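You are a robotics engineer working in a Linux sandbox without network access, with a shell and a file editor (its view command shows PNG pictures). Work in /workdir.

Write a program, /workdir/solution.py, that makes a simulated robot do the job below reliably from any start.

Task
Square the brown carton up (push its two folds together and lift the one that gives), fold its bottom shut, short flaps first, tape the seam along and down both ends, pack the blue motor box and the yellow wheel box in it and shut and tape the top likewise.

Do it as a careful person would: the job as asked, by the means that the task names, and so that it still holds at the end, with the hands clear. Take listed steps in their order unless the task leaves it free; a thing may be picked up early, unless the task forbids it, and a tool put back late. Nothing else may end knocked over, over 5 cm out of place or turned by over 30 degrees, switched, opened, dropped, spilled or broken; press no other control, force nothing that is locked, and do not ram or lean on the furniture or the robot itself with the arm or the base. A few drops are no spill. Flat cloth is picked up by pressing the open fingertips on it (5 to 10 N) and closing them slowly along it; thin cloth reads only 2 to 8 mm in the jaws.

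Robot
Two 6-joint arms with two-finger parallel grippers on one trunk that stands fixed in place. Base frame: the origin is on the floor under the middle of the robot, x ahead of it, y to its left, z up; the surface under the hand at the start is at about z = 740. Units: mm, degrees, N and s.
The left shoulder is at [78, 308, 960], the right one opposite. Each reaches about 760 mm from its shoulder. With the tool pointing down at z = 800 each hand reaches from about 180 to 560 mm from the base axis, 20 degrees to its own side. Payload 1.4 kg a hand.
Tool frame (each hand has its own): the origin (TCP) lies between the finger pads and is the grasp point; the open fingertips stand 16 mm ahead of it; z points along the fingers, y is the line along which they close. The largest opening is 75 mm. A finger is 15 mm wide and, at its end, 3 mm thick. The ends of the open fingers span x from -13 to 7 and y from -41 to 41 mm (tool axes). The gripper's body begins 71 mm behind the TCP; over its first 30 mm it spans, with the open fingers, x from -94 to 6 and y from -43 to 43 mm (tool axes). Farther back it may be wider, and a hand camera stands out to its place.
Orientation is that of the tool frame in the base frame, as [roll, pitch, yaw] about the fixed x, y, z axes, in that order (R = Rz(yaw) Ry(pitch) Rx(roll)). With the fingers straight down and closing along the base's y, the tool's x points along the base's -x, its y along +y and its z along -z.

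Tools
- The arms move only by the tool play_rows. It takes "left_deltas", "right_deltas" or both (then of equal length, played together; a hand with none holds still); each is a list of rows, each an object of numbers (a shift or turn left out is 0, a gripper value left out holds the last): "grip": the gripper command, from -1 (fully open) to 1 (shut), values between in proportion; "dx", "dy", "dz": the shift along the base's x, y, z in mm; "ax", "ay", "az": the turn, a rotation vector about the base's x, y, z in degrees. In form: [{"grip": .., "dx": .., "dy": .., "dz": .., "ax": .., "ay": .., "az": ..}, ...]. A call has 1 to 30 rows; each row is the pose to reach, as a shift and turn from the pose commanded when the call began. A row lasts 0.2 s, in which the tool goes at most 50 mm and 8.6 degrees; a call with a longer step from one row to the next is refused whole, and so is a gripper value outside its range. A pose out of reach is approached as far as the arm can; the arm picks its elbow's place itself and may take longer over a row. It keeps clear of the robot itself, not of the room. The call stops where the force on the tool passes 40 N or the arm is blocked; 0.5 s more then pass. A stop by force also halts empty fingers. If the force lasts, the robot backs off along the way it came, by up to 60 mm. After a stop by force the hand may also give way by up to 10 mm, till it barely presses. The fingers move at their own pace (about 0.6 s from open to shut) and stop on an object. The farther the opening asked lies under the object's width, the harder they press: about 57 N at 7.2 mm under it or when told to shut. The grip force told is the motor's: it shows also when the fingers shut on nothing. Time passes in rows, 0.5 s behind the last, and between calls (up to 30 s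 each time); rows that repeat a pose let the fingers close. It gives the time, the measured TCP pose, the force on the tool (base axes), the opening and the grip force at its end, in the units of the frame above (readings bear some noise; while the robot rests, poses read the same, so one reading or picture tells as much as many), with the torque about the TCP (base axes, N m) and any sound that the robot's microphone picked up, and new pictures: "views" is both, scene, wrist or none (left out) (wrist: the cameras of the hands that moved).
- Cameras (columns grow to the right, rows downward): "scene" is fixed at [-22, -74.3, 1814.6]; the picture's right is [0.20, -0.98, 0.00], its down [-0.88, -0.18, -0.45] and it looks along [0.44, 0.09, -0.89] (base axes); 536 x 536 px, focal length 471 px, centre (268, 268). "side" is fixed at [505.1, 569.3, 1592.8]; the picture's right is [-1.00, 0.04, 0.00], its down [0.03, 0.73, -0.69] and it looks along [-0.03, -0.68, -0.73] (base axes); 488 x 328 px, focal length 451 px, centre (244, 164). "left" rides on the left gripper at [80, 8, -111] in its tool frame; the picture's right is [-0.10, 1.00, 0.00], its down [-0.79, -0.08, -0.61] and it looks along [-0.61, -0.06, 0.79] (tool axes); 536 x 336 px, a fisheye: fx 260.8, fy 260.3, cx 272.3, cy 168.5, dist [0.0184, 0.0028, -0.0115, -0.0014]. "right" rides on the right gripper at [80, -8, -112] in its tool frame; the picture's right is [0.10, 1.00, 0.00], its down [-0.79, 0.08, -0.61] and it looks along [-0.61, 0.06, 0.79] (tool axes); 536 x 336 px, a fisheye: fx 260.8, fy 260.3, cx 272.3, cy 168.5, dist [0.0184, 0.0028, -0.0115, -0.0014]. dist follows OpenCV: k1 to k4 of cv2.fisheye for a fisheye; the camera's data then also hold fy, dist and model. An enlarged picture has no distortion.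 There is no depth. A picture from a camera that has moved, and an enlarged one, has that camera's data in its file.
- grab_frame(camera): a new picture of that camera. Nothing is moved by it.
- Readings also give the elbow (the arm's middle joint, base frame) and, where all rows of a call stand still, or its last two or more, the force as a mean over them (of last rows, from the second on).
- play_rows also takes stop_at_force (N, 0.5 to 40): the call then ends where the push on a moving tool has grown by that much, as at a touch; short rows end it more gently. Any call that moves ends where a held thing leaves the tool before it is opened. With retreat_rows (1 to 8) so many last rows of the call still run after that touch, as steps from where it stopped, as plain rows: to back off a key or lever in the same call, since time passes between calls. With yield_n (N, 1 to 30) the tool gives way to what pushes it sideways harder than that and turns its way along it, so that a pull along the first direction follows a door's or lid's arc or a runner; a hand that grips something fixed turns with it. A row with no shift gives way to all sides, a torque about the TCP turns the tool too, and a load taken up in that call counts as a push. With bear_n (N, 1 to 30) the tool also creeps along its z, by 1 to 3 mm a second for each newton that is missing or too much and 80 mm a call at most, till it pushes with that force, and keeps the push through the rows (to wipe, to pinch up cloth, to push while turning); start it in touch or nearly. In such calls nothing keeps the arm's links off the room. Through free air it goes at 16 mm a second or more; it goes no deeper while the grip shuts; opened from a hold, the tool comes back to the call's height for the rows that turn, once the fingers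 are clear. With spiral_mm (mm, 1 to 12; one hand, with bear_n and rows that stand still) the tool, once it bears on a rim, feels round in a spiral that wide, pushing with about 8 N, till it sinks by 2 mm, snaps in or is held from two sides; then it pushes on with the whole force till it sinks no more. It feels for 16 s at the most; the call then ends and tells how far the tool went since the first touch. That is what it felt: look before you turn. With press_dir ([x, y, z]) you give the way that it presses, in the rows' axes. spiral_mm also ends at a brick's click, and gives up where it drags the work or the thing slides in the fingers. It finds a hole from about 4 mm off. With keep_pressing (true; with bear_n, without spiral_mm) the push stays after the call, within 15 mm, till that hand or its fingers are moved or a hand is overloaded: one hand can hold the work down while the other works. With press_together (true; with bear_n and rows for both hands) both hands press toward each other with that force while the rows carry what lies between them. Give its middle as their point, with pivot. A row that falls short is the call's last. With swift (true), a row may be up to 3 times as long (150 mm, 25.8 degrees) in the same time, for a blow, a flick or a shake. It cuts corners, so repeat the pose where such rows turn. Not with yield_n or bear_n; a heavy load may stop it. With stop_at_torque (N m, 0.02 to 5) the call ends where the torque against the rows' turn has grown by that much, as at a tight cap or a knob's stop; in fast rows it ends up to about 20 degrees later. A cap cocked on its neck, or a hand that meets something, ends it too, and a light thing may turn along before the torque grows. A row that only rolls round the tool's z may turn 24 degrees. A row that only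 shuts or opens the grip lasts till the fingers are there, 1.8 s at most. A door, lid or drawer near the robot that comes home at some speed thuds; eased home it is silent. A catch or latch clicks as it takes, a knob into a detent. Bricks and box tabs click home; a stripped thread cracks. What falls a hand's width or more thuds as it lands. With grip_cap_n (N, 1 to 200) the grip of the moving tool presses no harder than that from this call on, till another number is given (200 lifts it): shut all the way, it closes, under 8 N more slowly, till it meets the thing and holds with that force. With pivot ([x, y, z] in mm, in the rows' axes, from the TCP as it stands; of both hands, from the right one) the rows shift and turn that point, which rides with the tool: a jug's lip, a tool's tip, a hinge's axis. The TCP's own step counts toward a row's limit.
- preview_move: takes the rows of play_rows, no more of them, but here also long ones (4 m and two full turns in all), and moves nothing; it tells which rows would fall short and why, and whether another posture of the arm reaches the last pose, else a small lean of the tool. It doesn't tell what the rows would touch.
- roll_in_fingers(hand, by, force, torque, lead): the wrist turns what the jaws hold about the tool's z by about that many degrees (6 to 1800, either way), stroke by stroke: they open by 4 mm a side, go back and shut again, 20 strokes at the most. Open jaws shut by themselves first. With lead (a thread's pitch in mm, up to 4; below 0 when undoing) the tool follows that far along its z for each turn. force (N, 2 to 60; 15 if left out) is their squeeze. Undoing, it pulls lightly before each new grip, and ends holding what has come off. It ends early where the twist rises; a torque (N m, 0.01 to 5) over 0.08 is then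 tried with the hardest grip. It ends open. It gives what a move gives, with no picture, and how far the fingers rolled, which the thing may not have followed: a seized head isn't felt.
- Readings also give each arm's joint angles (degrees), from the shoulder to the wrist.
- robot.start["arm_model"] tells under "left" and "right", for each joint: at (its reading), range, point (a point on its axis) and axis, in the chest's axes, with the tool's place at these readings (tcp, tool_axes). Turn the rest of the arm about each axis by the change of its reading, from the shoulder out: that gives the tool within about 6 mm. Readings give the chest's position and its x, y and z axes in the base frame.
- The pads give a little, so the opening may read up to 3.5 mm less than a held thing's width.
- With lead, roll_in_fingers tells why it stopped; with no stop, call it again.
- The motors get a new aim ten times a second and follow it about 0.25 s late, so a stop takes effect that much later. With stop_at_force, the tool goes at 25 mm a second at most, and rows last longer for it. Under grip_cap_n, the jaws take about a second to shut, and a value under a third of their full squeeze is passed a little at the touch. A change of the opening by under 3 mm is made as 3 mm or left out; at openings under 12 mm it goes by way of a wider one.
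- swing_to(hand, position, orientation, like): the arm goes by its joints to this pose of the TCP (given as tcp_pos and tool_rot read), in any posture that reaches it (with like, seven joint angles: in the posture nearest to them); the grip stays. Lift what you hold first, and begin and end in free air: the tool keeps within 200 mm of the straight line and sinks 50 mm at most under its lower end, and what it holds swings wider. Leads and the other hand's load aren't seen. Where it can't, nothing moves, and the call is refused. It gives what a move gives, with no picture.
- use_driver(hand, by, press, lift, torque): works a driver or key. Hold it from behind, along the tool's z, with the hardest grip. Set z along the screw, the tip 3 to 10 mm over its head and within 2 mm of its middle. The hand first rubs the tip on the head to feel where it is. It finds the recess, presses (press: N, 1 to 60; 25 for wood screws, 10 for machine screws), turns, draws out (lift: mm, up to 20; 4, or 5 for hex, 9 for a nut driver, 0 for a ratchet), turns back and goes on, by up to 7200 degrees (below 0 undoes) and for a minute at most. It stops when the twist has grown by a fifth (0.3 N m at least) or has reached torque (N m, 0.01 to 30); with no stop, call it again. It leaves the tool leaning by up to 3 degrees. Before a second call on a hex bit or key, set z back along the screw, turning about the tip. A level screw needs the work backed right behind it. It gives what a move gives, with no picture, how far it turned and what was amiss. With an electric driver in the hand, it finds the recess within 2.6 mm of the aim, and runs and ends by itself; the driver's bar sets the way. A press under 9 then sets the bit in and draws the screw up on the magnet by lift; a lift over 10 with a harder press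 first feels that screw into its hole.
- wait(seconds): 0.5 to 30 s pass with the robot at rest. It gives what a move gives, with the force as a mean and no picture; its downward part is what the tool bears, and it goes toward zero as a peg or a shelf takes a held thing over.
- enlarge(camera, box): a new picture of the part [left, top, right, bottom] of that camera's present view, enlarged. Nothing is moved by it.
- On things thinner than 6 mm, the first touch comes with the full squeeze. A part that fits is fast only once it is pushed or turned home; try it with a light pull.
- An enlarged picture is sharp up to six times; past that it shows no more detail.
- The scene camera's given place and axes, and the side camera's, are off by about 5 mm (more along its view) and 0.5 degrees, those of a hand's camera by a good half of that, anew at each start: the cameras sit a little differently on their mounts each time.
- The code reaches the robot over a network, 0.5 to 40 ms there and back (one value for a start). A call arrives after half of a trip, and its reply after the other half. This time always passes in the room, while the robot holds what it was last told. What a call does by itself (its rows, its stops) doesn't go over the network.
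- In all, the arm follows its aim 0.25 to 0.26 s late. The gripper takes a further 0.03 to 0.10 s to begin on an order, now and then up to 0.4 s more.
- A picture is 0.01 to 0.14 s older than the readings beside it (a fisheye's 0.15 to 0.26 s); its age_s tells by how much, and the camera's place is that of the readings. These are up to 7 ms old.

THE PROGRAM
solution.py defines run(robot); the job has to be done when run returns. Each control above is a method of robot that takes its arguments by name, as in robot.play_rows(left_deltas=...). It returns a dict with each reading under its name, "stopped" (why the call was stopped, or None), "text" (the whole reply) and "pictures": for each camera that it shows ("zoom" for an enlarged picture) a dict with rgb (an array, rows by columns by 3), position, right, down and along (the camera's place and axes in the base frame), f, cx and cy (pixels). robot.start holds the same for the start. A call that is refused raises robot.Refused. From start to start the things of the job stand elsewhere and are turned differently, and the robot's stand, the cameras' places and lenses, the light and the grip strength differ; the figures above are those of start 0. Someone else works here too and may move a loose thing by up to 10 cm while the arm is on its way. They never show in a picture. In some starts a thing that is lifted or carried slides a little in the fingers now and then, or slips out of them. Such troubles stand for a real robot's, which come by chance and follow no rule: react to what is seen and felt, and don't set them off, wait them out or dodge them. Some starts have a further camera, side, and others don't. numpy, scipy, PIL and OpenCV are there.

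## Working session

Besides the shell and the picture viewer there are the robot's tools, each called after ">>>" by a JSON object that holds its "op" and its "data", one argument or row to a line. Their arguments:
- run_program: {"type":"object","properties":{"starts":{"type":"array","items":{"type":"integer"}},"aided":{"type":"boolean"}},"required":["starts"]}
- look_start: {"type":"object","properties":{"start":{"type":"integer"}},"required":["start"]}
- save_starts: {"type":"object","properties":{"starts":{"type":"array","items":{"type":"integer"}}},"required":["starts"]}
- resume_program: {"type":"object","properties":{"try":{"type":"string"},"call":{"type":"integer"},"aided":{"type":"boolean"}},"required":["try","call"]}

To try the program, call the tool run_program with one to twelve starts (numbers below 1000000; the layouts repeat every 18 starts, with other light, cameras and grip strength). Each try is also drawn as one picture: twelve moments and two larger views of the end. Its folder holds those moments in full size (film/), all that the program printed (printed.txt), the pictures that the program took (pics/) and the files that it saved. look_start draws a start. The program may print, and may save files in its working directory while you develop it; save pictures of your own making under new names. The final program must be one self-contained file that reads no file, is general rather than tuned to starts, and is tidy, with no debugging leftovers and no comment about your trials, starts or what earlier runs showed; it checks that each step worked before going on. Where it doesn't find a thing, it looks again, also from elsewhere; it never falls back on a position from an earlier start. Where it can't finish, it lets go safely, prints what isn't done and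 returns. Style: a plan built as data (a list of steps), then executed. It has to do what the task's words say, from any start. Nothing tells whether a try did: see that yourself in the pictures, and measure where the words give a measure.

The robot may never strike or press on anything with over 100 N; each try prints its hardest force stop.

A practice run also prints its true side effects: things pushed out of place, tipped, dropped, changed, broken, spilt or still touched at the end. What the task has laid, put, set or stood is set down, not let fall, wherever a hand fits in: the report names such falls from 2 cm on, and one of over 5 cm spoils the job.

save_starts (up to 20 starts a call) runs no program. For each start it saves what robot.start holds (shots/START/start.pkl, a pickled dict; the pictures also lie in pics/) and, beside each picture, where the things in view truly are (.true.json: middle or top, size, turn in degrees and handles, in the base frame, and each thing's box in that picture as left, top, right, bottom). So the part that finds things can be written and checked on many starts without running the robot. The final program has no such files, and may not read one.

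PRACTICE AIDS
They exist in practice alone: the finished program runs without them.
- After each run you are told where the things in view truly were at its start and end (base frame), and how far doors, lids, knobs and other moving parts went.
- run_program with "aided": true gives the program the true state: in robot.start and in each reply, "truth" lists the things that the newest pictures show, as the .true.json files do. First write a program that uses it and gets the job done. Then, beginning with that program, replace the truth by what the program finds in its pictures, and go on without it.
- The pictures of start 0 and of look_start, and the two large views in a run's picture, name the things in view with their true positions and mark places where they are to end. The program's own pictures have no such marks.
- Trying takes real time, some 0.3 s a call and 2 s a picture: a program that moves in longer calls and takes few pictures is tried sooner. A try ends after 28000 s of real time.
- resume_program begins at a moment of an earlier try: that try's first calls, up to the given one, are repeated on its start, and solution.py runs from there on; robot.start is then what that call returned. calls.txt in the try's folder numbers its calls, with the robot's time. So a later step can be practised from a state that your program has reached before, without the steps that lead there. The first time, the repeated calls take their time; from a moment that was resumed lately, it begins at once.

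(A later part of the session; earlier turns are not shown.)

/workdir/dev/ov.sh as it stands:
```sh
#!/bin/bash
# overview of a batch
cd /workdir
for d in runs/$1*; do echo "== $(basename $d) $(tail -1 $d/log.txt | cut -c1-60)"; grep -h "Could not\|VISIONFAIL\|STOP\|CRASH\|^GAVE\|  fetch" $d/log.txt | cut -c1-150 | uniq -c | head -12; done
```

```bash
cd /workdir && bash dev/ov.sh 084 2>&1 | cut -c1-220 | head -60
```

```text
== 084_start100 [681] end t=1419
== 084_start101 [961] end t=1988
      2 Could not put the tape gun back: the tape gun is nowhere to be seen.
== 084_start103 [612] end t=1259
== 084_start104 GAVE UP in 13
      1    STOP stopped in row 11 (left hand): the force on the tool passed its limit at 40 N (the readings are from after the stop); the commanded pose is no
      1 Could not square the carton up: stopped in row 11 (left hand): the force on the tool passed its limit at 40 N (the readings are from after the stop); 
      1    STOP stopped in row 9 (right hand): the held thing left the tool; the commanded pose is now the measured one ['stopped in row 9 (right hand): the h
      1 Could not tape the bottom: stopped in row 9 (right hand): the held thing left the tool; the commanded pose is now the measured one.
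      1 VISIONFAIL 534 spot tape gun
      1 Could not tape the bottom: the hands cannot reach there.
      1    STOP None ['left hand out of reach, approached as far as the arm can: row 3 (row 3: joint 4 at its end (1 is at the shoulder); short by 4.0 mm and 
      1 Could not tape the bottom: the tape does not lie all along the seam and down both ends.
      7 Could not fold the short top flaps: the short flaps are stuck.
      1 GAVE UP in 13
== 084_start105 [627] end t=1318
== 084_start107 [597] end t=1254
== 084_start91 [635] end t=1323
      1    STOP stopped in row 10 (right hand): the force on the tool passed its limit at 52 N (the readings are from after the stop); the commanded pose is n
      1 Could not pack the blue motor box: stopped in row 10 (right hand): the force on the tool passed its limit at 52 N (the readings are from after the sto
== 084_start93 [650] end t=1353
      1 Could not tape the top: the tape does not lie all along the seam and down both ends.
== 084_start94 [881] end t=1904
      1    STOP None ["right hand out of reach, approached as far as the arm can: row 19 (row 19: the arm would meet the robot's body; short by 4.0 mm and 0.0
      1 Could not tape the bottom: a pose was out of reach.
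      1    STOP None ["right hand out of reach, approached as far as the arm can: row 21 (row 21: the arm would meet the robot's body; short by 6.0 mm and 2.0
      1 Could not tape the bottom: a pose was out of reach.
      1    STOP None ["right hand out of reach, approached as far as the arm can: row 20 (row 20: the arm would meet the robot's body; short by 6.0 mm and 1.0
      1 Could not tape the bottom: a pose was out of reach.
      1 VISIONFAIL 582 inspect
      1 Could not turn the carton over: the carton did not swing right round.
      1 VISIONFAIL 606 inspect
== 084_start95 [636] end t=1333
== 084_start96 [637] end t=1305
      1 VISIONFAIL 204 inspect
```

```bash
cd /workdir && cat dev/lg.sh; cat dev/ov.sh; wc -l src/*; ls runs | tail -14
```

```text
#!/bin/bash
# lg.sh RUN FROM TO : log between step FROM and step TO, without tracebacks
cd /workdir
awk -v a=$2 -v b=$3 '/^\[[0-9]+\] [0-9]+ /{s=$2} s>=a&&s<=b' runs/$1*/log.txt | grep -v "^ *line\|^    [a-z_]\|^ *$\|^TROUBLE\|^[a-z ,(]*self\|^ *File" | sed 's/  */ /g; s/\. / /g; s/\.\]/]/g; s/\[ /[/g; s/ seen / s/; s/ share / h/; s/ B [-0-9\/]* T/ T/' | cut -c1-${4:-150}
#!/bin/bash
# overview of a batch
cd /workdir
for d in runs/$1*; do echo "== $(basename $d) $(tail -1 $d/log.txt | cut -c1-60)"; grep -h "Could not\|VISIONFAIL\|STOP\|CRASH\|^GAVE\|  fetch" $d/log.txt | cut -c1-150 | uniq -c | head -12; done
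   125 src/10_geometry.py
   125 src/20_arm.py
   130 src/30_plan.py
    94 src/40_hands.py
   286 src/50_things.py
   280 src/55_sight.py
   123 src/56_calibration.py
    35 src/58_eyes.py
   436 src/60_strokes.py
   177 src/65_places.py
   790 src/70_job.py
  2601 total
081_start86
082_start86
083_start86
084_start100
084_start101
084_start103
084_start104
084_start105
084_start107
084_start91
084_start93
084_start94
084_start95
084_start96
```

```bash
cd /workdir && cat src/70_job.py
```

```text
# ---------------------------------------------------------------------------------------------- job

REST = {'left': vec(-6, -4, 106, 78, 90, -6), 'right': vec(-38, 0, 104, 76, 90, -38)}


# What a hand holds: the thing, balls that cover it, the way to set it down again, the way out from there,
# and the jaws' opening for that.
Load = namedtuple('Load', 'thing balls down out opening')


class Body:
    """Knows where the things are, and moves the arms among them."""

    def __init__(self, robot):
        self.hands = Hands(robot)
        self.eyes = Eyes(self.hands)
        self.troubles = Trouble, robot.Refused, ValueError  # the last comes from a search with nothing to choose
        self.bench = self.carton = self.gun = None
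        self.maybe = []                                    # what the carton may have become since it was last seen
        self.boxes = {}
        self.loads = {}
        self.rest = dict(REST)
        self.unsure = []                                   # where things may stand that are not found yet
        self.needed = []                                   # the patches of table that the work still takes
        self.leeway = 3

    def room(self, *without):
        things = [self.bench, self.gun, *self.boxes.values()]
        without += tuple(load.thing for load in self.loads.values())
        return TRUNK + self.unsure + [solid for thing in things for solid in (thing.bulk() if thing else ())
                                      if not any(thing is other for other in without)]

    def around(self, hand):
        """All that a hand has to keep clear of on its way."""
        return self.room() + self.carton_bulk() + self.arm(OTHER[hand], self.hands.q(OTHER[hand]))

    def carton_bulk(self):
        return [solid for carton in (self.carton, *self.maybe) if carton for solid in carton.bulk()]

    def held(self, hand):
        return self.loads[hand].balls if hand in self.loads else ()

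    def arm(self, hand, q):
        return arm_solids(hand, q, self.hands.width(hand), self.held(hand))

    def travel(self, goals, least=0):
        """Brings the hands through free air to their joint angles, one after the other."""
        hands = self.hands
        goals = {hand: q for hand, q in goals.items() if np.abs(q - hands.q(hand)).max() > 0.3}
        room = self.room() + self.carton_bulk()
        options = []
        for order in (list(goals), list(goals)[::-1]):
            q = {hand: hands.q(hand) for hand in SIDE}
            legs = []
            for hand in order:
                other = self.arm(OTHER[hand], q[OTHER[hand]])
                legs.append((hand, *route(hand, q[hand], goals[hand], room + other, hands.width(hand), self.held(hand))))
                q[hand] = goals[hand]
            options.append((min((clear for _, _, clear in legs), default=99), legs))
            if options[-1][0] > 12 or len(goals) < 2:
                break
        clear, legs = max(options, key=lambda option: option[0])
        if clear < 8: self.log('route', round(clear))  #dev
        if clear < least - self.leeway:
            raise Trouble('no free way for the arm')
        for hand, path, _ in legs:
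            hands.follow({hand: path[2::2]}, pace=35)

    def withdraw(self, hands=SIDE):
        self.travel({hand: self.rest[hand] for hand in hands}, least=-60)

    def start(self, strokes):
        """Sets the jaws and goes to the first station of the strokes."""
        self.log('margins', {hand[0]: (round(s.margin), round(s.cost)) for hand, s in strokes.items()})  #dev
        if tightest(strokes) < -self.leeway:
            raise Trouble('the hands cannot reach there')
        for hand, stroke in strokes.items():
            if hand not in self.loads and abs(self.hands.width(hand) - stroke.widths[0]) > 2:
                self.hands.jaws([hand], stroke.widths[0])
        self.travel({hand: stroke.q[0] for hand, stroke in strokes.items()})

    def play(self, strokes, first, last=None, pace=10, rest=0):
        self.hands.follow({hand: stroke.q[first:last] for hand, stroke in strokes.items()}, pace, rest)

    def act(self, strokes, pace):
        """Plays strokes on from their first station, and sets the jaws as the stations ask."""
        widths = next(iter(strokes.values())).widths
        for width, stations in itertools.groupby(range(1, len(widths)), widths.__getitem__):
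            stations = list(stations)
            if width != widths[stations[0] - 1]:
                self.hands.jaws(strokes, width, grip_cap_n=25)
            self.play(strokes, stations[0], stations[-1] + 1, pace, rest=1)

    def sink(self, hand, depth):
        """Lowers a hand in small steps till it meets something, and tells how far down that is."""
        hands = self.hands
        q, free = hands.q(hand), hands.lag(hand)[2]
        for way in range(3, depth + 1, 3):
            hands.follow({hand: moved(hand, q, -way * UP)}, rest=1)
            pressed = hands.lag(hand)[2] - free
            if pressed > 3:
                return way - pressed
        return depth

    def set_down(self, hand):
        load = self.loads[hand]
        self.travel({hand: load.down[0]}, least=-60)
        self.hands.follow({hand: load.down[1:]}, 8, rest=1)
        self.hands.jaws([hand], load.opening)
        del self.loads[hand]
        self.hands.follow({hand: load.out}, 15)

    def back_off(self, hand):
        hands = self.hands
        if hand not in self.loads:
            hands.jaws([hand], min(hands.width(hand) + 14, WIDEST))
        links = chain(hand, hands.q(hand))
        if links.tcp[2] < 1010:
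            back = moved(hand, hands.q(hand), -25 * links.R[:, 2])
            hands.follow({hand: [back, moved(hand, back, 50 * UP)]})

    def recover(self):
        """After trouble: backs the hands off, sets down what they hold, and looks where the carton is now."""
        if self.bench is None:
            return
        self.loads = {hand: load for hand, load in self.loads.items() if self.hands.width(hand) > 8}
        order = sorted(SIDE, key=lambda hand: hand in self.loads)
        moves = [(self.hands.relax, SIDE), *((self.back_off, hand) for hand in order), (self.withdraw, order[:1])]
        for move, detail in moves:
            with contextlib.suppress(*self.troubles):
                move(detail)
        for hand in list(self.loads):
            self.set_down(hand)
        self.withdraw()
        self.hands.settle()
        if self.gun:
            self.inspect()

    def look(self, *names):
        self.hands.wait(0.5)
        return self.eyes.look(*names)

    def peep(self, hand, points, facing=UP):
        """A picture of some points, taken by a hand from a posture that suits."""
        self.travel({hand: viewpoint(hand, self.rest[hand], self.around(hand), points, facing)})
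        return self.look(hand)

    def find(self, name, thing, pictures):
        """Finds a thing anywhere on the table: in the given pictures, or else in new ones, patch by patch."""
        turns = range(-80, 81, 16) if thing.paint == 'card' else range(0, 360 if thing.paint == 'red' else 180, 20)
        patches = [block(self.bench.at(along), self.bench.yaw, 260, 450, 0) for along in (-470, 470, -240, 240, 0)]
        for attempt in range(9):
            match = seek(pictures, self.bench, thing._replace(yaw=self.bench.yaw), turns)
            self.said('seek ' + name, match)  #dev
            if match.good:
                return match.thing._replace(yaw=wrap(match.thing.yaw, 360))
            if match.likely and attempt % 2 == 0:
                points = np.vstack(match.thing.parts())
            elif patches:
                points = outline([patches.pop(0)])
            else:
                break
            hand = min(SIDE, key=lambda hand: radius(hand, points.mean(0)) + 1000 * (hand in self.loads))
            pictures = pictures + self.peep(hand, points)
            self.withdraw([hand])
        raise Trouble(f'the {name} is nowhere to be seen')

    def spot(self, name, thing, hand):
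        """Looks from a hand for a small thing near its last place, and all over the table if it is not there."""
        turns = range(-40, 41, 20) if thing.paint == 'red' else range(-90, 90, 30)
        match = locate(self.look(hand), thing, turns=turns, bench=self.bench)
        self.said(name, match)  #dev
        return match.thing if match.good else self.find(name, thing, self.look('scene', *SIDE))

    def inspect(self):
        """Looks at the carton from three sides, and all over the table if it is not near its last place."""
        self.withdraw()
        self.pictures = self.look('scene', *SIDE)
        guesses = [self.carton, *self.maybe]
        match = choose(self.pictures, guesses)
        if not match.good:
            match = choose(self.pictures, [seek(self.pictures, self.bench, guess, range(-75, 76, 15)).thing for guess in guesses])
        self.said('carton', match)  #dev
        if not match.good:
            raise Trouble('the carton does not look as it should')
        self.carton, self.maybe = match.thing, []
        return self.carton

    def approach(self, plan):
        """Goes to the start of the strokes that plan gives, and makes sure that the carton is still there."""
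        for _ in range(4):
            known = self.carton
            strokes = plan()
            self.start(strokes)
            self.said('still', locate(self.look('scene', *SIDE), known), quiet=True)  #dev
            if same_place(locate(self.look('scene', *SIDE), known).thing, known):
                return strokes
            if same_place(self.inspect(), known):
                self.start(strokes)
                return strokes
        raise Trouble('the carton does not stay where it is')


class Job(Body):
    # ---- getting ready

    def find_table(self):
        """Raises the arms, one after the other, till the scene camera sees the leaflet on the table."""
        hands = self.hands
        for hand in ('right', 'left'):
            q = hands.q(hand)
            raised = vec(q[0], -15, 95, 78, 90, q[5])
            aside = vec(-38, -15, 95, 78, 90, -38) if hand == 'right' else raised
            hands.follow({hand: [*np.linspace(q, raised, 4)[1:], *np.linspace(raised, aside, 5)[1:]]}, 35, rest=2)
            scene, left, right = self.look('scene', *SIDE)
            board, likeness = find_board(scene)
            if likeness > 0.2:
                self.bench = find_bench([(scene, 1), (left, 0.5), (right, 0.5)], board)
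                self.unsure = [block(self.bench.at(), self.bench.yaw, 1300, 700, 130)]
                return
        raise Trouble('the table with the leaflet is nowhere to be seen')

    def calibrate(self):
        """Shows the leaflet to both hands from many sides, and works out the errors of joints and cameras."""
        hands, eyes = self.hands, self.eyes
        for count in (9, 10, 11):
            self.withdraw(['left'])
            self.travel({'right': vec(-38, -15, 95, 78, 90, -38)}, least=-60)
            shots = [eyes.shoot('scene')]
            scene = eyes.develop(*shots[0])
            board = find_board(scene)[0]
            self.bench = self.bench._replace(board=board)
            zoom = eyes.zoom(scene, board.spot(vec(-215, 215, -215, 215), vec(-5, -5, 310, 310)))
            master = Print(zoom, board, (np.abs(Print.RIGHT) < 205) & (np.abs(Print.HEIGHT - 150) < 145))
            sightings = []
            for hand in SIDE:
                for q in varied_views(hand, hands.q(hand), self.around(hand), board, count):
                    with contextlib.suppress(Trouble):
                        self.travel({hand: q}, least=18)
                        hands.wait(1)
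                        shots.append(eyes.shoot(hand))
                        pixels = master.follow(Print(eyes.develop(*shots[-1]), board))
                        if pixels:
                            sightings.append(Sighting(hand, shots[-1][2][hand][0], shots[-1][1], *pixels))
                self.withdraw([hand])
            self.log('sightings', [sum(s.hand == hand for s in sightings) for hand in SIDE])  #dev
            if min(sum(sighting.hand == hand for sighting in sightings) for hand in SIDE) >= 6:
                found = adjust(board, zoom.camera, sightings)
                self.log('miss %.2f' % found.miss, *(np.round(v, 1).tolist() for v in (found.scene, *found.offsets.values())))  #dev
                if found.miss < 0.9:
                    OFFSETS.update(found.offsets)
                    eyes.askew, eyes.seats = found.scene, found.seats
                    self.pictures = [eyes.develop(*shot) for shot in shots]
                    return
        raise Trouble("the hands' pictures of the leaflet do not agree")

    def survey(self):
        """Finds the things, and settles where the work is to be done."""
        board = find_board(self.pictures[0])[0]
        self.bench = find_bench([(picture, 0.2 if k else 1) for k, picture in enumerate(self.pictures)], board)
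        self.withdraw()
        pictures = self.look('scene', *SIDE) + self.pictures[1:]
        self.carton = self.find('carton', Sleeve(0 * UP, 0, 2), pictures)
        self.boxes = {name: self.find(name, box, pictures) for name, box in BOXES.items()}
        self.gun, self.gun_home = self.find('tape gun', Gun(0 * UP, 0), pictures), None
        self.unsure = []
        room = TRUNK + self.bench.bulk()
        self.work, self.tape_yaw, self.hold = work_place(room, self.bench)
        self.folding = {end: place_for(short_strokes, room, self.bench, self.work, end) for end in RIM}
        standing = squarely(self.work, 'bottom').bulk()
        busy = [block(self.work + UP * TABLE, yaw, 520, 400, 700) for yaw in (45, 135)]
        self.rest = {hand: viewpoint(hand, REST[hand], room + busy, corners(standing[0]), stay=0.06) for hand in SIDE}
        self.choose_packer(room)
        staying = [box for name, box in self.boxes.items() if self.packable(name)]
        self.opening = opening_place(self.room(*self.boxes.values()), self.bench, self.folding['bottom'], self.carton, staying)
        self.log('W', self.work[:2], round(self.tape_yaw), self.hold[0], 'O', self.opening.centre[:2], round(self.opening.yaw), self.packer, self.upright.centre[:2], 'F', *((c.centre - self.work)[:2] for c in self.folding.values()))  #dev

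    def choose_packer(self, room):
        """Takes the hand that has the boxes nearer, if there is room on the table for them on its side."""
        spots = free_spots(room + self.gun.bulk(), self.bench)

        def cost(hand):
            needed = work_patches(self.work, squarely(packing_place(room, self.bench, self.work, hand), 'top'))
            return np.sort(waiting_cost(room, self.bench, needed, hand, spots))[25] \
                + 0.03 * sum(radius(hand, box.centre) for box in self.boxes.values())

        self.log('packer', [round(cost(hand)) for hand in SIDE])  #dev
        self.packer = min(SIDE, key=cost)
        self.upright = squarely(packing_place(room, self.bench, self.work, self.packer), 'top')
< truncated lines 290-471 >
...y(strokes, -2)
        if self.inspect().end != goal.end:
            raise Trouble('the carton did not swing round')

    def stand_up(self):
        if isinstance(self.carton, Sleeve):
            self.square_up()
            goal = self.folding['bottom']
            if tightest(stand_strokes(self.room(), self.carton, goal)) < 1:
                self.bring(self.opening, 35, 3)
            self.swing(stand_strokes, goal)

    def turn_over(self):
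        """Swings the carton round, and feels that its open top is up, which its outline does not tell."""
        if self.carton.end == 'bottom':
            self.bring(place_for(lambda room, carton: flip_strokes(room, carton, self.upright),
                                 self.room(), self.bench, self.work, 'bottom'), 25)
        if self.carton.end != 'top':
            self.swing(flip_strokes, self.upright)
        hand, probe = min(((hand, probe_stroke(self.room(), self.carton, hand)) for hand in SIDE), key=lambda way: way[1].cost)
        self.start({hand: probe})
        self.play({hand: probe}, 1, 2, rest=1)
        sunk = self.sink(hand, 36)
        self.play({hand: probe}, 0, 1, pace=15)
        self.log('sunk', sunk)  #dev
        if sunk < 36:
            shut = self.carton._replace(end='bottom', short=90, long=90)
            self.carton = shut if tape_seen(self.pictures, shut).sum() > 4 else Tumbled(shut.centre, shut.yaw, 90)
            raise Trouble('the carton did not swing right round')

    def bring(self, pose, within, degrees=5):
        """Shifts the opened carton to within some distance of a pose, turns it to that, and squares it."""
        for moves in range(8):
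            here = self.carton
            goal = here._replace(centre=pose.centre, yaw=pose.yaw)
            if same_place(here, goal, within + 2 * moves, degrees + moves / 2) and here.gaping * abs(here.skew) < 7 + moves:
                return
            ways = [(couple_strokes, here._replace(yaw=goal.yaw)), (carry_strokes, goal)]
            if size(here.centre - goal.centre) >= within + 2 * moves:
                ways = [(carry_strokes, goal._replace(yaw=square_yaw(goal.centre))), (shove_strokes, shoved(here, goal)[1]),
                        (couple_strokes, here._replace(yaw=square_yaw(here.centre)))]
            ways = [(flap_strokes, goal)] * here.gaping + [(wing_strokes, goal)] * here.winged \
                + [way for way in ways if not same_place(here, way[1])]
            plan, goal = next((way for way in ways if tightest(way[0](self.room(), here, way[1])) > 3 - self.leeway), ways[0])
            self.log(plan.__name__)  #dev
            strokes = self.approach(lambda: plan(self.room(), self.carton, goal))
            self.carton, self.maybe = goal, [self.carton]
            self.act(strokes, 7)
            self.inspect()
        raise Trouble('the carton does not come to its place')

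    # ---- flaps and tape

    def fold_short(self):
        self.bring(self.folding[self.carton.end], 18)
        strokes = self.approach(lambda: short_strokes(self.room(), self.carton))
        self.play(strokes, 1, 6, pace=8)
        self.st('half')  #dev
        if max(size(self.hands.lag(hand) * FLAT) for hand in SIDE) > 35:
            raise Trouble('the short flaps are stuck')
        self.play(strokes, 6, len(SHORT_FOLD), pace=8)
        self.st('short'); self.peek()  #dev
        self.hands.wait(10)
        self.play(strokes, len(SHORT_FOLD), pace=15)
        self.carton = self.carton._replace(short=80, skew=0)
        self.check_flaps('short', 45)

    def check_flaps(self, kind, least):
        self.inspect()
        angles = flap_angles(views_of(self.pictures, self.carton, 60, self.bench), self.carton, kind)
        self.log(kind, angles.tolist())  #dev
        if angles[:, 1].min() < least:
            self.carton = self.carton._replace(**{kind: angles.mean()})
            raise Trouble(f'the {kind} flaps do not stay down')

    def line_up(self, within, degrees):
        """Brings the carton to where it is taped, and closer to that if the gun's stroke would be too tight."""
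        pose = self.carton._replace(centre=self.work, yaw=self.tape_yaw)
        self.bring(pose, within, degrees)
        if tape_stroke(self.room(self.gun), self.carton, self.hold).margin < 2 - self.leeway:
            self.bring(pose, 7, 2)

    def fold_long(self):
        self.line_up(18, 3.5)
        folded = len(LONG_FOLD)
        if self.carton.end == 'bottom':
            strokes = self.approach(lambda: {hand: long_stroke(self.room(), self.carton, hand) for hand in SIDE})
            self.play(strokes, 1, folded - 1, pace=8)
        else:
            strokes = self.approach(lambda: {'left': hold_stroke(self.room(), self.carton),
                                             'right': long_stroke(self.room(), self.carton, 'right', 80)})
            hold = strokes['left'].q
            self.hands.follow({'left': hold[1:4]}, 8)
            self.hands.follow({'left': hold[4:], 'right': strokes['right'].q[1:folded]}, 6)
            self.st('right long'); self.peek()  #dev
            self.hands.follow({'left': hold[2::-1]}, 15)
            strokes['left'] = long_stroke(self.room(), self.carton, 'left', 60)
            self.start({'left': strokes['left']})
            self.play({'left': strokes['left']}, 1, folded - 1, pace=6)
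        self.st('long'); self.peek()  #dev
        self.hands.wait(10)
        self.play(strokes, folded, pace=15)
        self.carton = self.carton._replace(short=90, long=53)
        self.check_flaps('long', 40)

    def look_at_gun(self, plan):
        """Goes to the start of the stroke that plan gives for the gun, and plans it anew for what the hand sees."""
        self.start({'right': plan()})
        for _ in range(3):
            before, self.gun = self.gun, self.spot('tape gun', self.gun, 'right')
            strokes = {'right': plan()}
            self.start(strokes)
            if same_place(self.gun, before, 25, 10):
                self.gun_home = self.gun_home or self.gun
                return strokes
        raise Trouble('the tape gun does not stay where it is')

    def drag_gun(self, goal):
        """Drags the gun to a place by the boss of its roll, in stages if the wrist cannot turn so far."""
        def stage():
            return next((pose for pose in between(self.gun, goal)[:0:-1]
                         if drag_stroke(self.room(self.gun), self.gun, pose).margin > 0), goal)

        for _ in range(4):
            drag = self.look_at_gun(lambda: drag_stroke(self.room(self.gun), self.gun, stage()))['right'].q
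            reached = stage()
            self.hands.follow({'right': drag[1]}, 8, rest=1)
            drag = moved('right', drag, (18 - self.sink('right', 24)) * UP)
            self.hands.follow({'right': drag[2]})
            self.grip_gun('boss', BOSS_WIDTH)
            self.st('boss', ['right'])  #dev
            self.hands.follow({'right': drag[3:-1]}, 8, rest=1)
            self.hands.jaws(['right'], 50)
            self.hands.follow({'right': drag[-1]}, 15)
            self.gun = self.spot('tape gun', reached, 'right')
            if same_place(self.gun, goal, 25, 12):
                return
        raise Trouble('the tape gun does not come along')

    def grip_gun(self, part, width):
        self.hands.jaws(['right'], 0, grip_cap_n=200)
        if abs(self.hands.width('right') - width) > 6:
            raise Trouble(f"the tape gun's {part} is not between the fingers")

    def take_gun(self):
        if gun_stroke(self.room(self.gun), self.gun, self.hold).margin < 8:
            self.drag_gun(gun_place(self.room(self.gun), self.bench, self.work, self.gun, self.hold))
        free = self.look_at_gun(lambda: gun_stroke(self.room(self.gun), self.gun, self.hold))['right'].q
        held = gun_stroke(self.room(self.gun), self.gun, self.hold, True).q
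        self.hands.follow({'right': free[1:]}, rest=1)
        self.grip_gun('handle', GUN_WIDTH)
        self.loads['right'] = Load(self.gun, self.hold.load, [*held, free[2]], free[1::-1], 45)
        self.eyes.look('right')  #dev
        self.hands.follow({'right': held[1::-1]}, 12)
        self.st('gun', ['right']); self.look('right')  #dev
        self.check_hold('right', 'tape gun', 12)

    def tape(self):
        if not self.taped():
            self.line_up(45, 12)
            self.carton = self.carton._replace(long=53)
            self.draw_tape()
            if not self.taped():
                raise Trouble('the tape does not lie all along the seam and down both ends')

    def draw_tape(self):
        """The left hand holds the long flaps down while the right one draws the gun over the seam."""
        hands = self.hands
        self.take_gun()
        shut = self.carton._replace(long=90)
        tape = {'right': tape_stroke(self.room(), shut, self.hold)}
        straddle, beside = ({'left': stroke} for stroke in steady_strokes(self.room(), shut, self.hold, tape['right']))
        self.log('beside margin', round(beside['left'].margin))  #dev
        self.start(straddle)
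        self.play(straddle, 1, 4, pace=8)
        self.carton = shut
        self.st('steady'); self.peek()  #dev
        self.start(tape)
        hands.heard = ''  #dev
        self.play(tape, 1, 4, pace=6, rest=2)
        self.st('far wall'); self.eyes.look('right'); self.peek()  #dev
        self.climb(tape['right'].q[4:6])
        self.play(tape, 6, len(TAPE_FAR), pace=6)
        self.st('lid'); self.peek()  #dev
        self.play(straddle, 4)
        hands.jaws(['left'], 0)
        self.play(beside, 0, 3)
        self.st('beside'); self.peek()  #dev
        self.play(tape, len(TAPE_FAR), -len(TAPE_CUT), pace=6)
        self.st('near wall'); self.peek()  #dev
        hands.heard = ''
        for _ in range(3):
            self.play(tape, -len(TAPE_CUT), -3, pace=6)
            if 'snap' in hands.heard:
                break
        self.play(tape, -3, -1, pace=6)
        self.st('cut %d' % _); self.peek(); hands.heard = ''  #dev
        self.play(beside, 3)
        self.withdraw(['left'])
        self.play(tape, -1)
        self.eyes.look('right')  #dev
        self.set_down('right')
        self.gun = self.spot('tape gun', self.gun, 'right')
        self.check_flaps('long', 80)

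    def climb(self, way):
        """Takes the roller up the far wall, and higher step by step till it rolls over the edge."""
        hands, roller = self.hands, self.hold.in_hand(ROLLER)
        start = hands.place('right', roller)
        hands.follow({'right': way[0]}, 6)
        for rise in range(0, 25, 3):
            hands.follow({'right': moved('right', way[1], rise * UP)}, 6, rest=1)
            gone = hands.place('right', roller) - start
            self.log('climb', rise, *(round(dot(gone, axis)) for axis in (self.carton.along, self.carton.across, UP)))  #dev
            if dot(gone, self.carton.along) > 12 and gone[2] > 48:
                return
        raise Trouble('the tape gun does not come over the edge')

    def taped(self):
        """Looks for the tape along the seam and, from either side, down the end walls."""
        carton, pictures = self.carton, list(self.pictures)
        if carton.long < 80:
            return False
        for hand, end in SIDE.items():
            edge = carton.lid + end * (HALF_LONG + CARD) * carton.along
            pictures += self.peep(hand, outline([block(edge - 30 * UP, carton.yaw, 1, 100, 0)]), end * carton.along)
            self.withdraw([hand])
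        self.log('tape at', self.r.n)  #dev
        return tape_seen(pictures, carton).all()

    def pack(self, name):
        if not self.holds(self.boxes[name]):
            self.put_in(name)
        del self.boxes[name]
        self.inspect()

    def holds(self, box):
        return distance(box.at(0, 0, 20), self.carton.bulk()) < -15

    def put_in(self, name):
        first = len(self.boxes) == len(BOXES)
        self.needed = self.patches()
        self.bring(self.upright, 18)

        def plan(box):
            room = self.room(box)
            return best_packing(room + self.carton.bulk(), box, packing_grips(room, self.carton, self.packer, box, first))

        width = self.boxes[name].lengths[1]
        _, grip, _, stroke = self.take_box(name, plan, self.hop)
        self.log('pack', name, tuple(grip))  #dev
        pack = {grip.hand: stroke}
        self.start(pack)
        self.check_hold(grip.hand, name, 35)
        self.play(pack, 1, 6)
        self.st('down', [grip.hand])  #dev
        self.hands.jaws([grip.hand], width + 10)
        del self.loads[grip.hand]
        if first:
            self.play(pack, 6, 7)
            self.hands.jaws([grip.hand], 0)
        self.play(pack, 6 + first)
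        inside = BOXES[name]._replace(centre=self.carton.at(14, 55 if first else -14, 8 - TABLE), yaw=self.carton.yaw)
        match = locate(self.look(grip.hand), inside)
        self.said('in ' + name, match)  #dev
        if not (match.likely and self.holds(match.thing)):
            raise Trouble(f'the {name} is not to be seen in the carton')

    def return_gun(self):
        self.drag_gun(self.gun_home)
        self.withdraw()

    def perform(self, title, step, *details):
        """Does a step of the plan and tells whether it is done. After trouble it tries again, and then
        takes more of the margin that the strokes are planned with."""
        for attempt, self.leeway in enumerate(LEEWAYS):
            try:
                if attempt:
                    self.recover()
                step(self, *details)
                return True
            except self.troubles as trouble:
                print(f'Could not {title}: {trouble}.')
                self.troubled(trouble)  #dev
        with contextlib.suppress(*self.troubles):
            self.recover()
        return False


LEEWAYS = 3, 6, 6, 9, 9, 12, 14
PLAN = [
    ('find the table', Job.find_table),
    ('calibrate the arms and cameras', Job.calibrate),
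    ('find the things', Job.survey),
    ('clear the work place', Job.clear_boxes),
    ('bring the flat carton within reach', Job.slide),
    ('square the carton up', Job.square_up),
    ('stand it with its bottom up', Job.stand_up),
    ('fold the short bottom flaps', Job.fold_short),
    ('fold the long bottom flaps', Job.fold_long),
    ('tape the bottom', Job.tape),
    ('turn the carton over', Job.turn_over),
    ('pack the blue motor box', Job.pack, 'blue motor box'),
    ('pack the yellow wheel box', Job.pack, 'yellow wheel box'),
    ('fold the short top flaps', Job.fold_short),
    ('fold the long top flaps', Job.fold_long),
    ('tape the top', Job.tape),
    ('put the tape gun back', Job.return_gun),
]


def run(robot):
    job = Job(robot)
    for k, step in enumerate(PLAN):
        if not job.perform(*step):
            print('Not done: ' + '; '.join(title for title, *_ in PLAN[k:]) + '.')
            return
    print('The carton is packed, shut and taped.')
```

```bash
cd /workdir && bash dev/lg.sh 084_start104 5 11 170 | head -120
```

```text
[228] 5 square the carton up t=453
 [232] carton [481 110] 100 [2] s0.99 h0.94 ERR [4 4] 0.9 w 2/- T 0/-/0/- t0
 [244] table |l p[446 250 750] e[21 -1 23] F[-0 -1 9] w0 |r p[513 -162 766] e[10 3 13] F[-6 -1 15] w75 
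 h 8.3 after 8
 span 316.8
 [254] push |l p[439 231 750] e[26 14 14] F[0 7 9] w0 |r p[476 -70 855] e[-1 0 -0] F[-1 -1 -1] w75 
 x1 [487 101] 101 w 2/2 T 0/0/0/0 t0
 [263] carton [479 102] 101 [2] s0.99 h0.94 ERR [5 4] 0.4 w 2/- T 0/-/0/- t0
 [267] carton [478 101] 101 [2] s0.98 h0.94 ERR [4 3] 0.4 w 2/- T 0/-/0/- t0
 margins {'l': (21, 6), 'r': (-1, 28)}
 [278] table |l p[440 239 751] e[21 -4 21] F[-5 1 16] w0 |r p[517 -169 767] e[9 3 12] F[-2 -3 15] w74 
 h 8.6 after 8
 STOP stopped in row 11 (left hand): the force on the tool passed its limit at 40 N (the readings are from after the stop); the commanded pose is now the measured one ['s
Could not square the carton up: stopped in row 11 (left hand): the force on the tool passed its limit at 40 N (the readings are from after the stop); the commanded pose i
 [288] now |l p[443 232 755] e[0 0 0] F[-0 1 3] w0 |r p[496 -99 796] e[0 0 0] F[2 0 -0] w75 
 x2 [485 100] 103 w 2/2 T 0/0/0/0 t0
 [300] carton [475 91] 104 [2] s0.99 h0.95 ERR [2 4] 1.1 w 2/- T 0/-/0/- t0
 [304] carton [477 89] 103 [2] s0.99 h0.95 ERR [4 3] 0.3 w 2/- T 0/-/0/- t0
 [312] still [476 94] 103 [2] s0.81 h0.98 ERR [2 8] 0.2 <<<
 [318] slide [10, 2] |l p[481 177 762] e[-3 -1 4] F[1 -2 13] w0 |r p[406 -46 771] e[0 -0 7] F[4 3 13] w0 
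 [319] slide [9, 1] |l p[482 178 762] e[-9 -1 4] F[-4 -0 13] w0 |r p[406 -46 771] e[-0 -1 6] F[-4 -2 10] w0 
 [320] slide [6, 6] |l p[480 185 761] e[6 -15 6] F[2 -6 17] w0 |r p[397 -36 772] e[11 -10 5] F[6 1 10] w0 
 [321] slide [2, 2] |l p[500 201 763] e[-15 -9 1] F[3 -4 11] w0 |r p[411 -18 772] e[-8 -9 4] F[-1 -1 7] w0 
 [322] slide [1, 1] |l p[499 201 762] e[-14 -10 3] F[1 -3 14] w0 |r p[411 -19 772] e[-8 -9 4] F[2 1 9] w0 
 [323] slide [1, 1] |l p[499 201 762] e[-14 -10 4] F[0 -4 14] w0 |r p[411 -19 772] e[-8 -8 4] F[2 2 9] w0 
 [331] carton [489 112] 101 [2] s0.99 h0.94 ERR [3 4] 0.6 w 2/- T 0/-/-/- t0
 margins {'l': (6, 14), 'r': (2, 20)}
 [343] table |l p[448 247 750] e[18 -5 23] F[-0 0 11] w0 |r p[524 -159 766] e[10 3 12] F[-5 -4 17] w74 
 h 8.8 after 7
 span 388.8
 [352] push |l p[448 241 749] e[29 24 13] F[-9 18 21] w0 |r p[517 -118 837] e[31 -47 -16] F[2 -18 4] w75 
 x3 [498 116] 100 w 23/23 T 0/0/0/0 t0
 [363] over relief 18 |l p[433 333 814] e[-6 0 -6] F[-2 2 -1] w0 |r p[489 140 893] e[21 -14 12] F[-2 -8 11] w75 
 [371] carton [499 107] 104 [92] s0.99 h0.89 ERR [5 10] 0.6 w 93/93 T 0/-/-/0 t0 <<<
[371] 6 stand it with its bottom up t=664
 margins {'l': (1, 160), 'r': (0, 66)}
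 [383] pinched |l p[421 234 827] e[0 5 -4] F[-2 9 2] w0 |r p[493 -36 834] e[8 -6 -1] F[-3 -9 5] w0 
 [385] hanging |l p[473 87 957] e[5 4 -6] F[1 6 -2] w0 |r p[445 -189 964] e[3 -3 -2] F[0 -8 -1] w0 
 x4 [481 -56] 84 w 77/77 T 0/0/0/0 t79
 [394] carton [469 -54] 84 ['bottom', 0, 0, -6] s0.98 h0.89 ERR [4 3] 0.3 w 84/84 T 0/0/1/- t90
[394] 7 fold the short bottom flaps t=719
 margins {'l': (1, 44), 'r': (1, 33)}
 [407] half |l p[445 17 991] e[-1 5 -3] F[-5 7 1] w40 |r p[445 -120 994] e[0 -4 -1] F[-7 -4 2] w40 
 [408] short |l p[447 26 897] e[-7 -17 4] F[-5 0 7] w40 |r p[438 -132 899] e[-2 11 4] F[-6 1 1] w40 
 [416] carton [469 -56] 85 ['bottom', 80, 0, 0] s0.97 h0.93 ERR [5 2] 1.3 w 87/87 T 0/0/1/- t90
 short [[25, 95], [50, 95]]
[416] 8 fold the long bottom flaps t=767
 wing_strokes
 [436] carton [459 -50] 139 ['bottom', 80, 0, 0] s0.96 h0.92 ERR [4 3] -0.1 w 87/87 T 0/-/1/0 t90
 [444] still [480 -33] 147 ['bottom', 80, 0, 0] s0.94 h0.85 ERR [-2 6] 9.8 <<<
 [455] carton [483 -46] 142 ['bottom', 80, 0, 0] s0.97 h0.92 ERR [4 5] -0.2 w 87/87 T 0/-/1/0 t90
 [467] long |l p[494 -20 940] e[7 -14 23] F[-1 2 10] w0 |r p[462 -73 943] e[16 10 22] F[0 1 8] w0 
 [475] carton [484 -47] 142 ['bottom', 90, 53, 0] s0.97 h0.93 ERR [3 4] -0.4 w 87/87 T 0/-/0/2 t90
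 long [[55, 95], [85, 95]]
[475] 9 tape the bottom t=878
 [479] tape gun [-9 -504] -33 s0.83 h0.94 ERR [-2 -7] 2.1
 [488] boss |r p[24 -516 817] e[-0 2 2] F[-2 2 13] w27 
 [493] tape gun [-16 -544] -18 s0.82 h0.92 ERR [-2 -7] 2.4
 [497] tape gun [-14 -538] -19 s0.94 h0.94 ERR [-0 -2] 0.9
 [502] gun |r p[-57 -544 836] e[-7 0 -4] F[0 -1 -5] w22 
 beside margin 23
 [507] steady |l p[451 -27 933] e[40 -38 57] F[-2 1 18] w75 |r p[-58 -544 836] e[-7 -0 -4] F[-0 -0 -6] w22 
 STOP stopped in row 9 (right hand): the held thing left the tool; the commanded pose is now the measured one ['stopped in row 9 (right hand): the held thing left the too
Could not tape the bottom: stopped in row 9 (right hand): the held thing left the tool; the commanded pose is now the measured one.
 [508] now |l p[465 -37 957] e[0 0 0] F[1 -1 4] w75 |r p[82 -617 970] e[0 0 0] F[-0 -0 -1] w0 
 x5 [494 -48] 142 w 87/87 T 0/-/1/1 t90
 [520] carton [484 -48] 141 ['bottom', 90, 90, 0] s0.98 h0.91 ERR [5 3] -1.0 w 87/87 T 0/-/1/- t90
 tape at 526
 tape [1 2 9 0 0 1 1 1 1 0 1 0]
 [530] tape gun [-80 -669] -19 s0.52 h0.61 ERR [-98 -4] -8.3 <<<
 [534] seek tape gun [-163 -681] 169 s0.94 h0.78 ERR [-180 -16] -179.5 <<<
VISIONFAIL 534 spot tape gun
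 margins {'r': (2, 64)}
 [537] tape gun [-54 -670] 143 s0.80 h0.62 ERR [-71 -5] 154.1 <<<
 [541] seek tape gun [25 -669] 349 s0.98 h0.97 ERR [7 -4] 0.4 <<<
 margins {'r': (-23, 959)}
Could not tape the bottom: the hands cannot reach there.
 [541] now |l p[251 288 1009] e[-14 11 -26] F[0 -0 -0] w75 |r p[-123 -671 836] e[-0 0 0] F[-0 -0 0] w45 
 x6 [492 -48] 142 w 87/- T 0/-/-/- t90
 STOP None ['left hand out of reach, approached as far as the arm can: row 3 (row 3: joint 4 at its end (1 is at the shoulder); short by 4.0 mm and 0.0 degrees)']
 [556] carton [483 -47] 141 ['bottom', 90, 53, 0] s0.97 h0.93 ERR [4 4] -1.0 w 87/87 T 0/-/1/1 t90
 [560] tape gun [22 -674] -8 s0.90 h0.92 ERR [4 -9] 3.1 <<<
 [567] boss |r p[57 -670 821] e[-2 2 1] F[-0 2 6] w27 
 [572] tape gun [62 -587] -17 s0.88 h0.93 ERR [2 -7] 2.0
 [576] tape gun [61 -583] -18 s0.93 h0.95 ERR [2 -3] 1.5
 [581] gun |r p[17 -588 834] e[-9 2 -7] F[0 -1 -5] w22 
 beside margin 21
 [585] steady |l p[451 -20 933] e[40 -31 57] F[-2 1 17] w75 |r p[16 -588 834] e[-9 2 -7] F[1 -1 -5] w22 
 [588] far wall |l p[452 -20 933] e[40 -31 57] F[-1 1 18] w75 |r p[615 -151 1061] e[19 -18 -4] F[1 -4 -6] w22 
 climb 0 1 -1 42
 climb 3 1 -3 46
 climb 6 1 -3 47
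 climb 9 2 -4 50
 climb 12 1 -4 54
 climb 15 2 -4 57
 climb 18 3 -4 61
 climb 21 7 -2 66
 climb 24 49 -5 72
 [600] lid |l p[452 -20 933] e[40 -31 57] F[-0 0 17] w75 |r p[491 -46 1132] e[8 1 26] F[4 -0 6] w22 {'rip': 5}
 [603] beside |l p[510 29 929] e[16 -10 47] F[-1 1 19] w0 |r p[491 -46 1132] e[8 1 26] F[1 0 5] w22 {'rip': 5}
 [606] near wall |l p[510 29 928] e[16 -10 47] F[-1 0 17] w0 |r p[274 134 1036] e[-14 22 22] F[-10 5 9] w22 {'rip': 9, 'snap': 1}
 [610] cut 2 |l p[510 29 928] e[16 -10 47] F[0 0 16] w0 |r p[286 118 1050] e[-4 1 -14] F[-1 -4 -6] w22 {'rip': 6}
 [622] tape gun [72 -587] -17 s0.93 h0.94 ERR [2 -3] 1.5
 [627] carton [501 -51] 143 ['bottom', 90, 90, 0] s0.98 h0.93 ERR [3 4] -0.8 w 87/87 T 0/-/0/- t90
 long [[90, 95], [90, 95]]
 tape at 633
 tape [56 55 60 28 1 46 61 62 64 1 36 37]
Could not tape the bottom: the tape does not lie all along the seam and down both ends.
 [633] now |l p[269 278 1031] e[3 1 -1] F[-0 0 -1] w0 |r p[266 -358 1041] e[-2 2 -2] F[1 -1 1] w45 {'snap': 1}
 x7 [510 -52] 144 w 87/87 T 0/-/0/- t90
 [643] carton [501 -52] 143 ['bottom', 90, 90, 0] s0.98 h0.94 ERR [3 3] -0.8 w 87/87 T 0/-/0/- t90
 tape at 649
 tape [53 58 59 30 1 44 60 61 66 1 33 34]
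 [653] tape gun [71 -586] -16 s0.93 h0.96 ERR [2 -3] 1.7
 [657] gun |r p[29 -593 836] e[-6 2 -6] F[-0 1 -6] w22 {'snap': 1}
 beside margin 24
 [662] steady |l p[468 -25 933] e[41 -30 59] F[-0 1 19] w75 |r p[29 -593 836] e[-6 1 -6] F[-0 -1 -5] w22 {'snap': 1}
 [665] far wall |l p[468 -25 933] e[41 -31 59] F[-0 -1 18] w75 |r p[638 -149 1062] e[21 -17 -3] F[2 -3 -4] w22 {'rip': 1}
 climb 0 1 -3 41
 climb 3 1 -4 44
```

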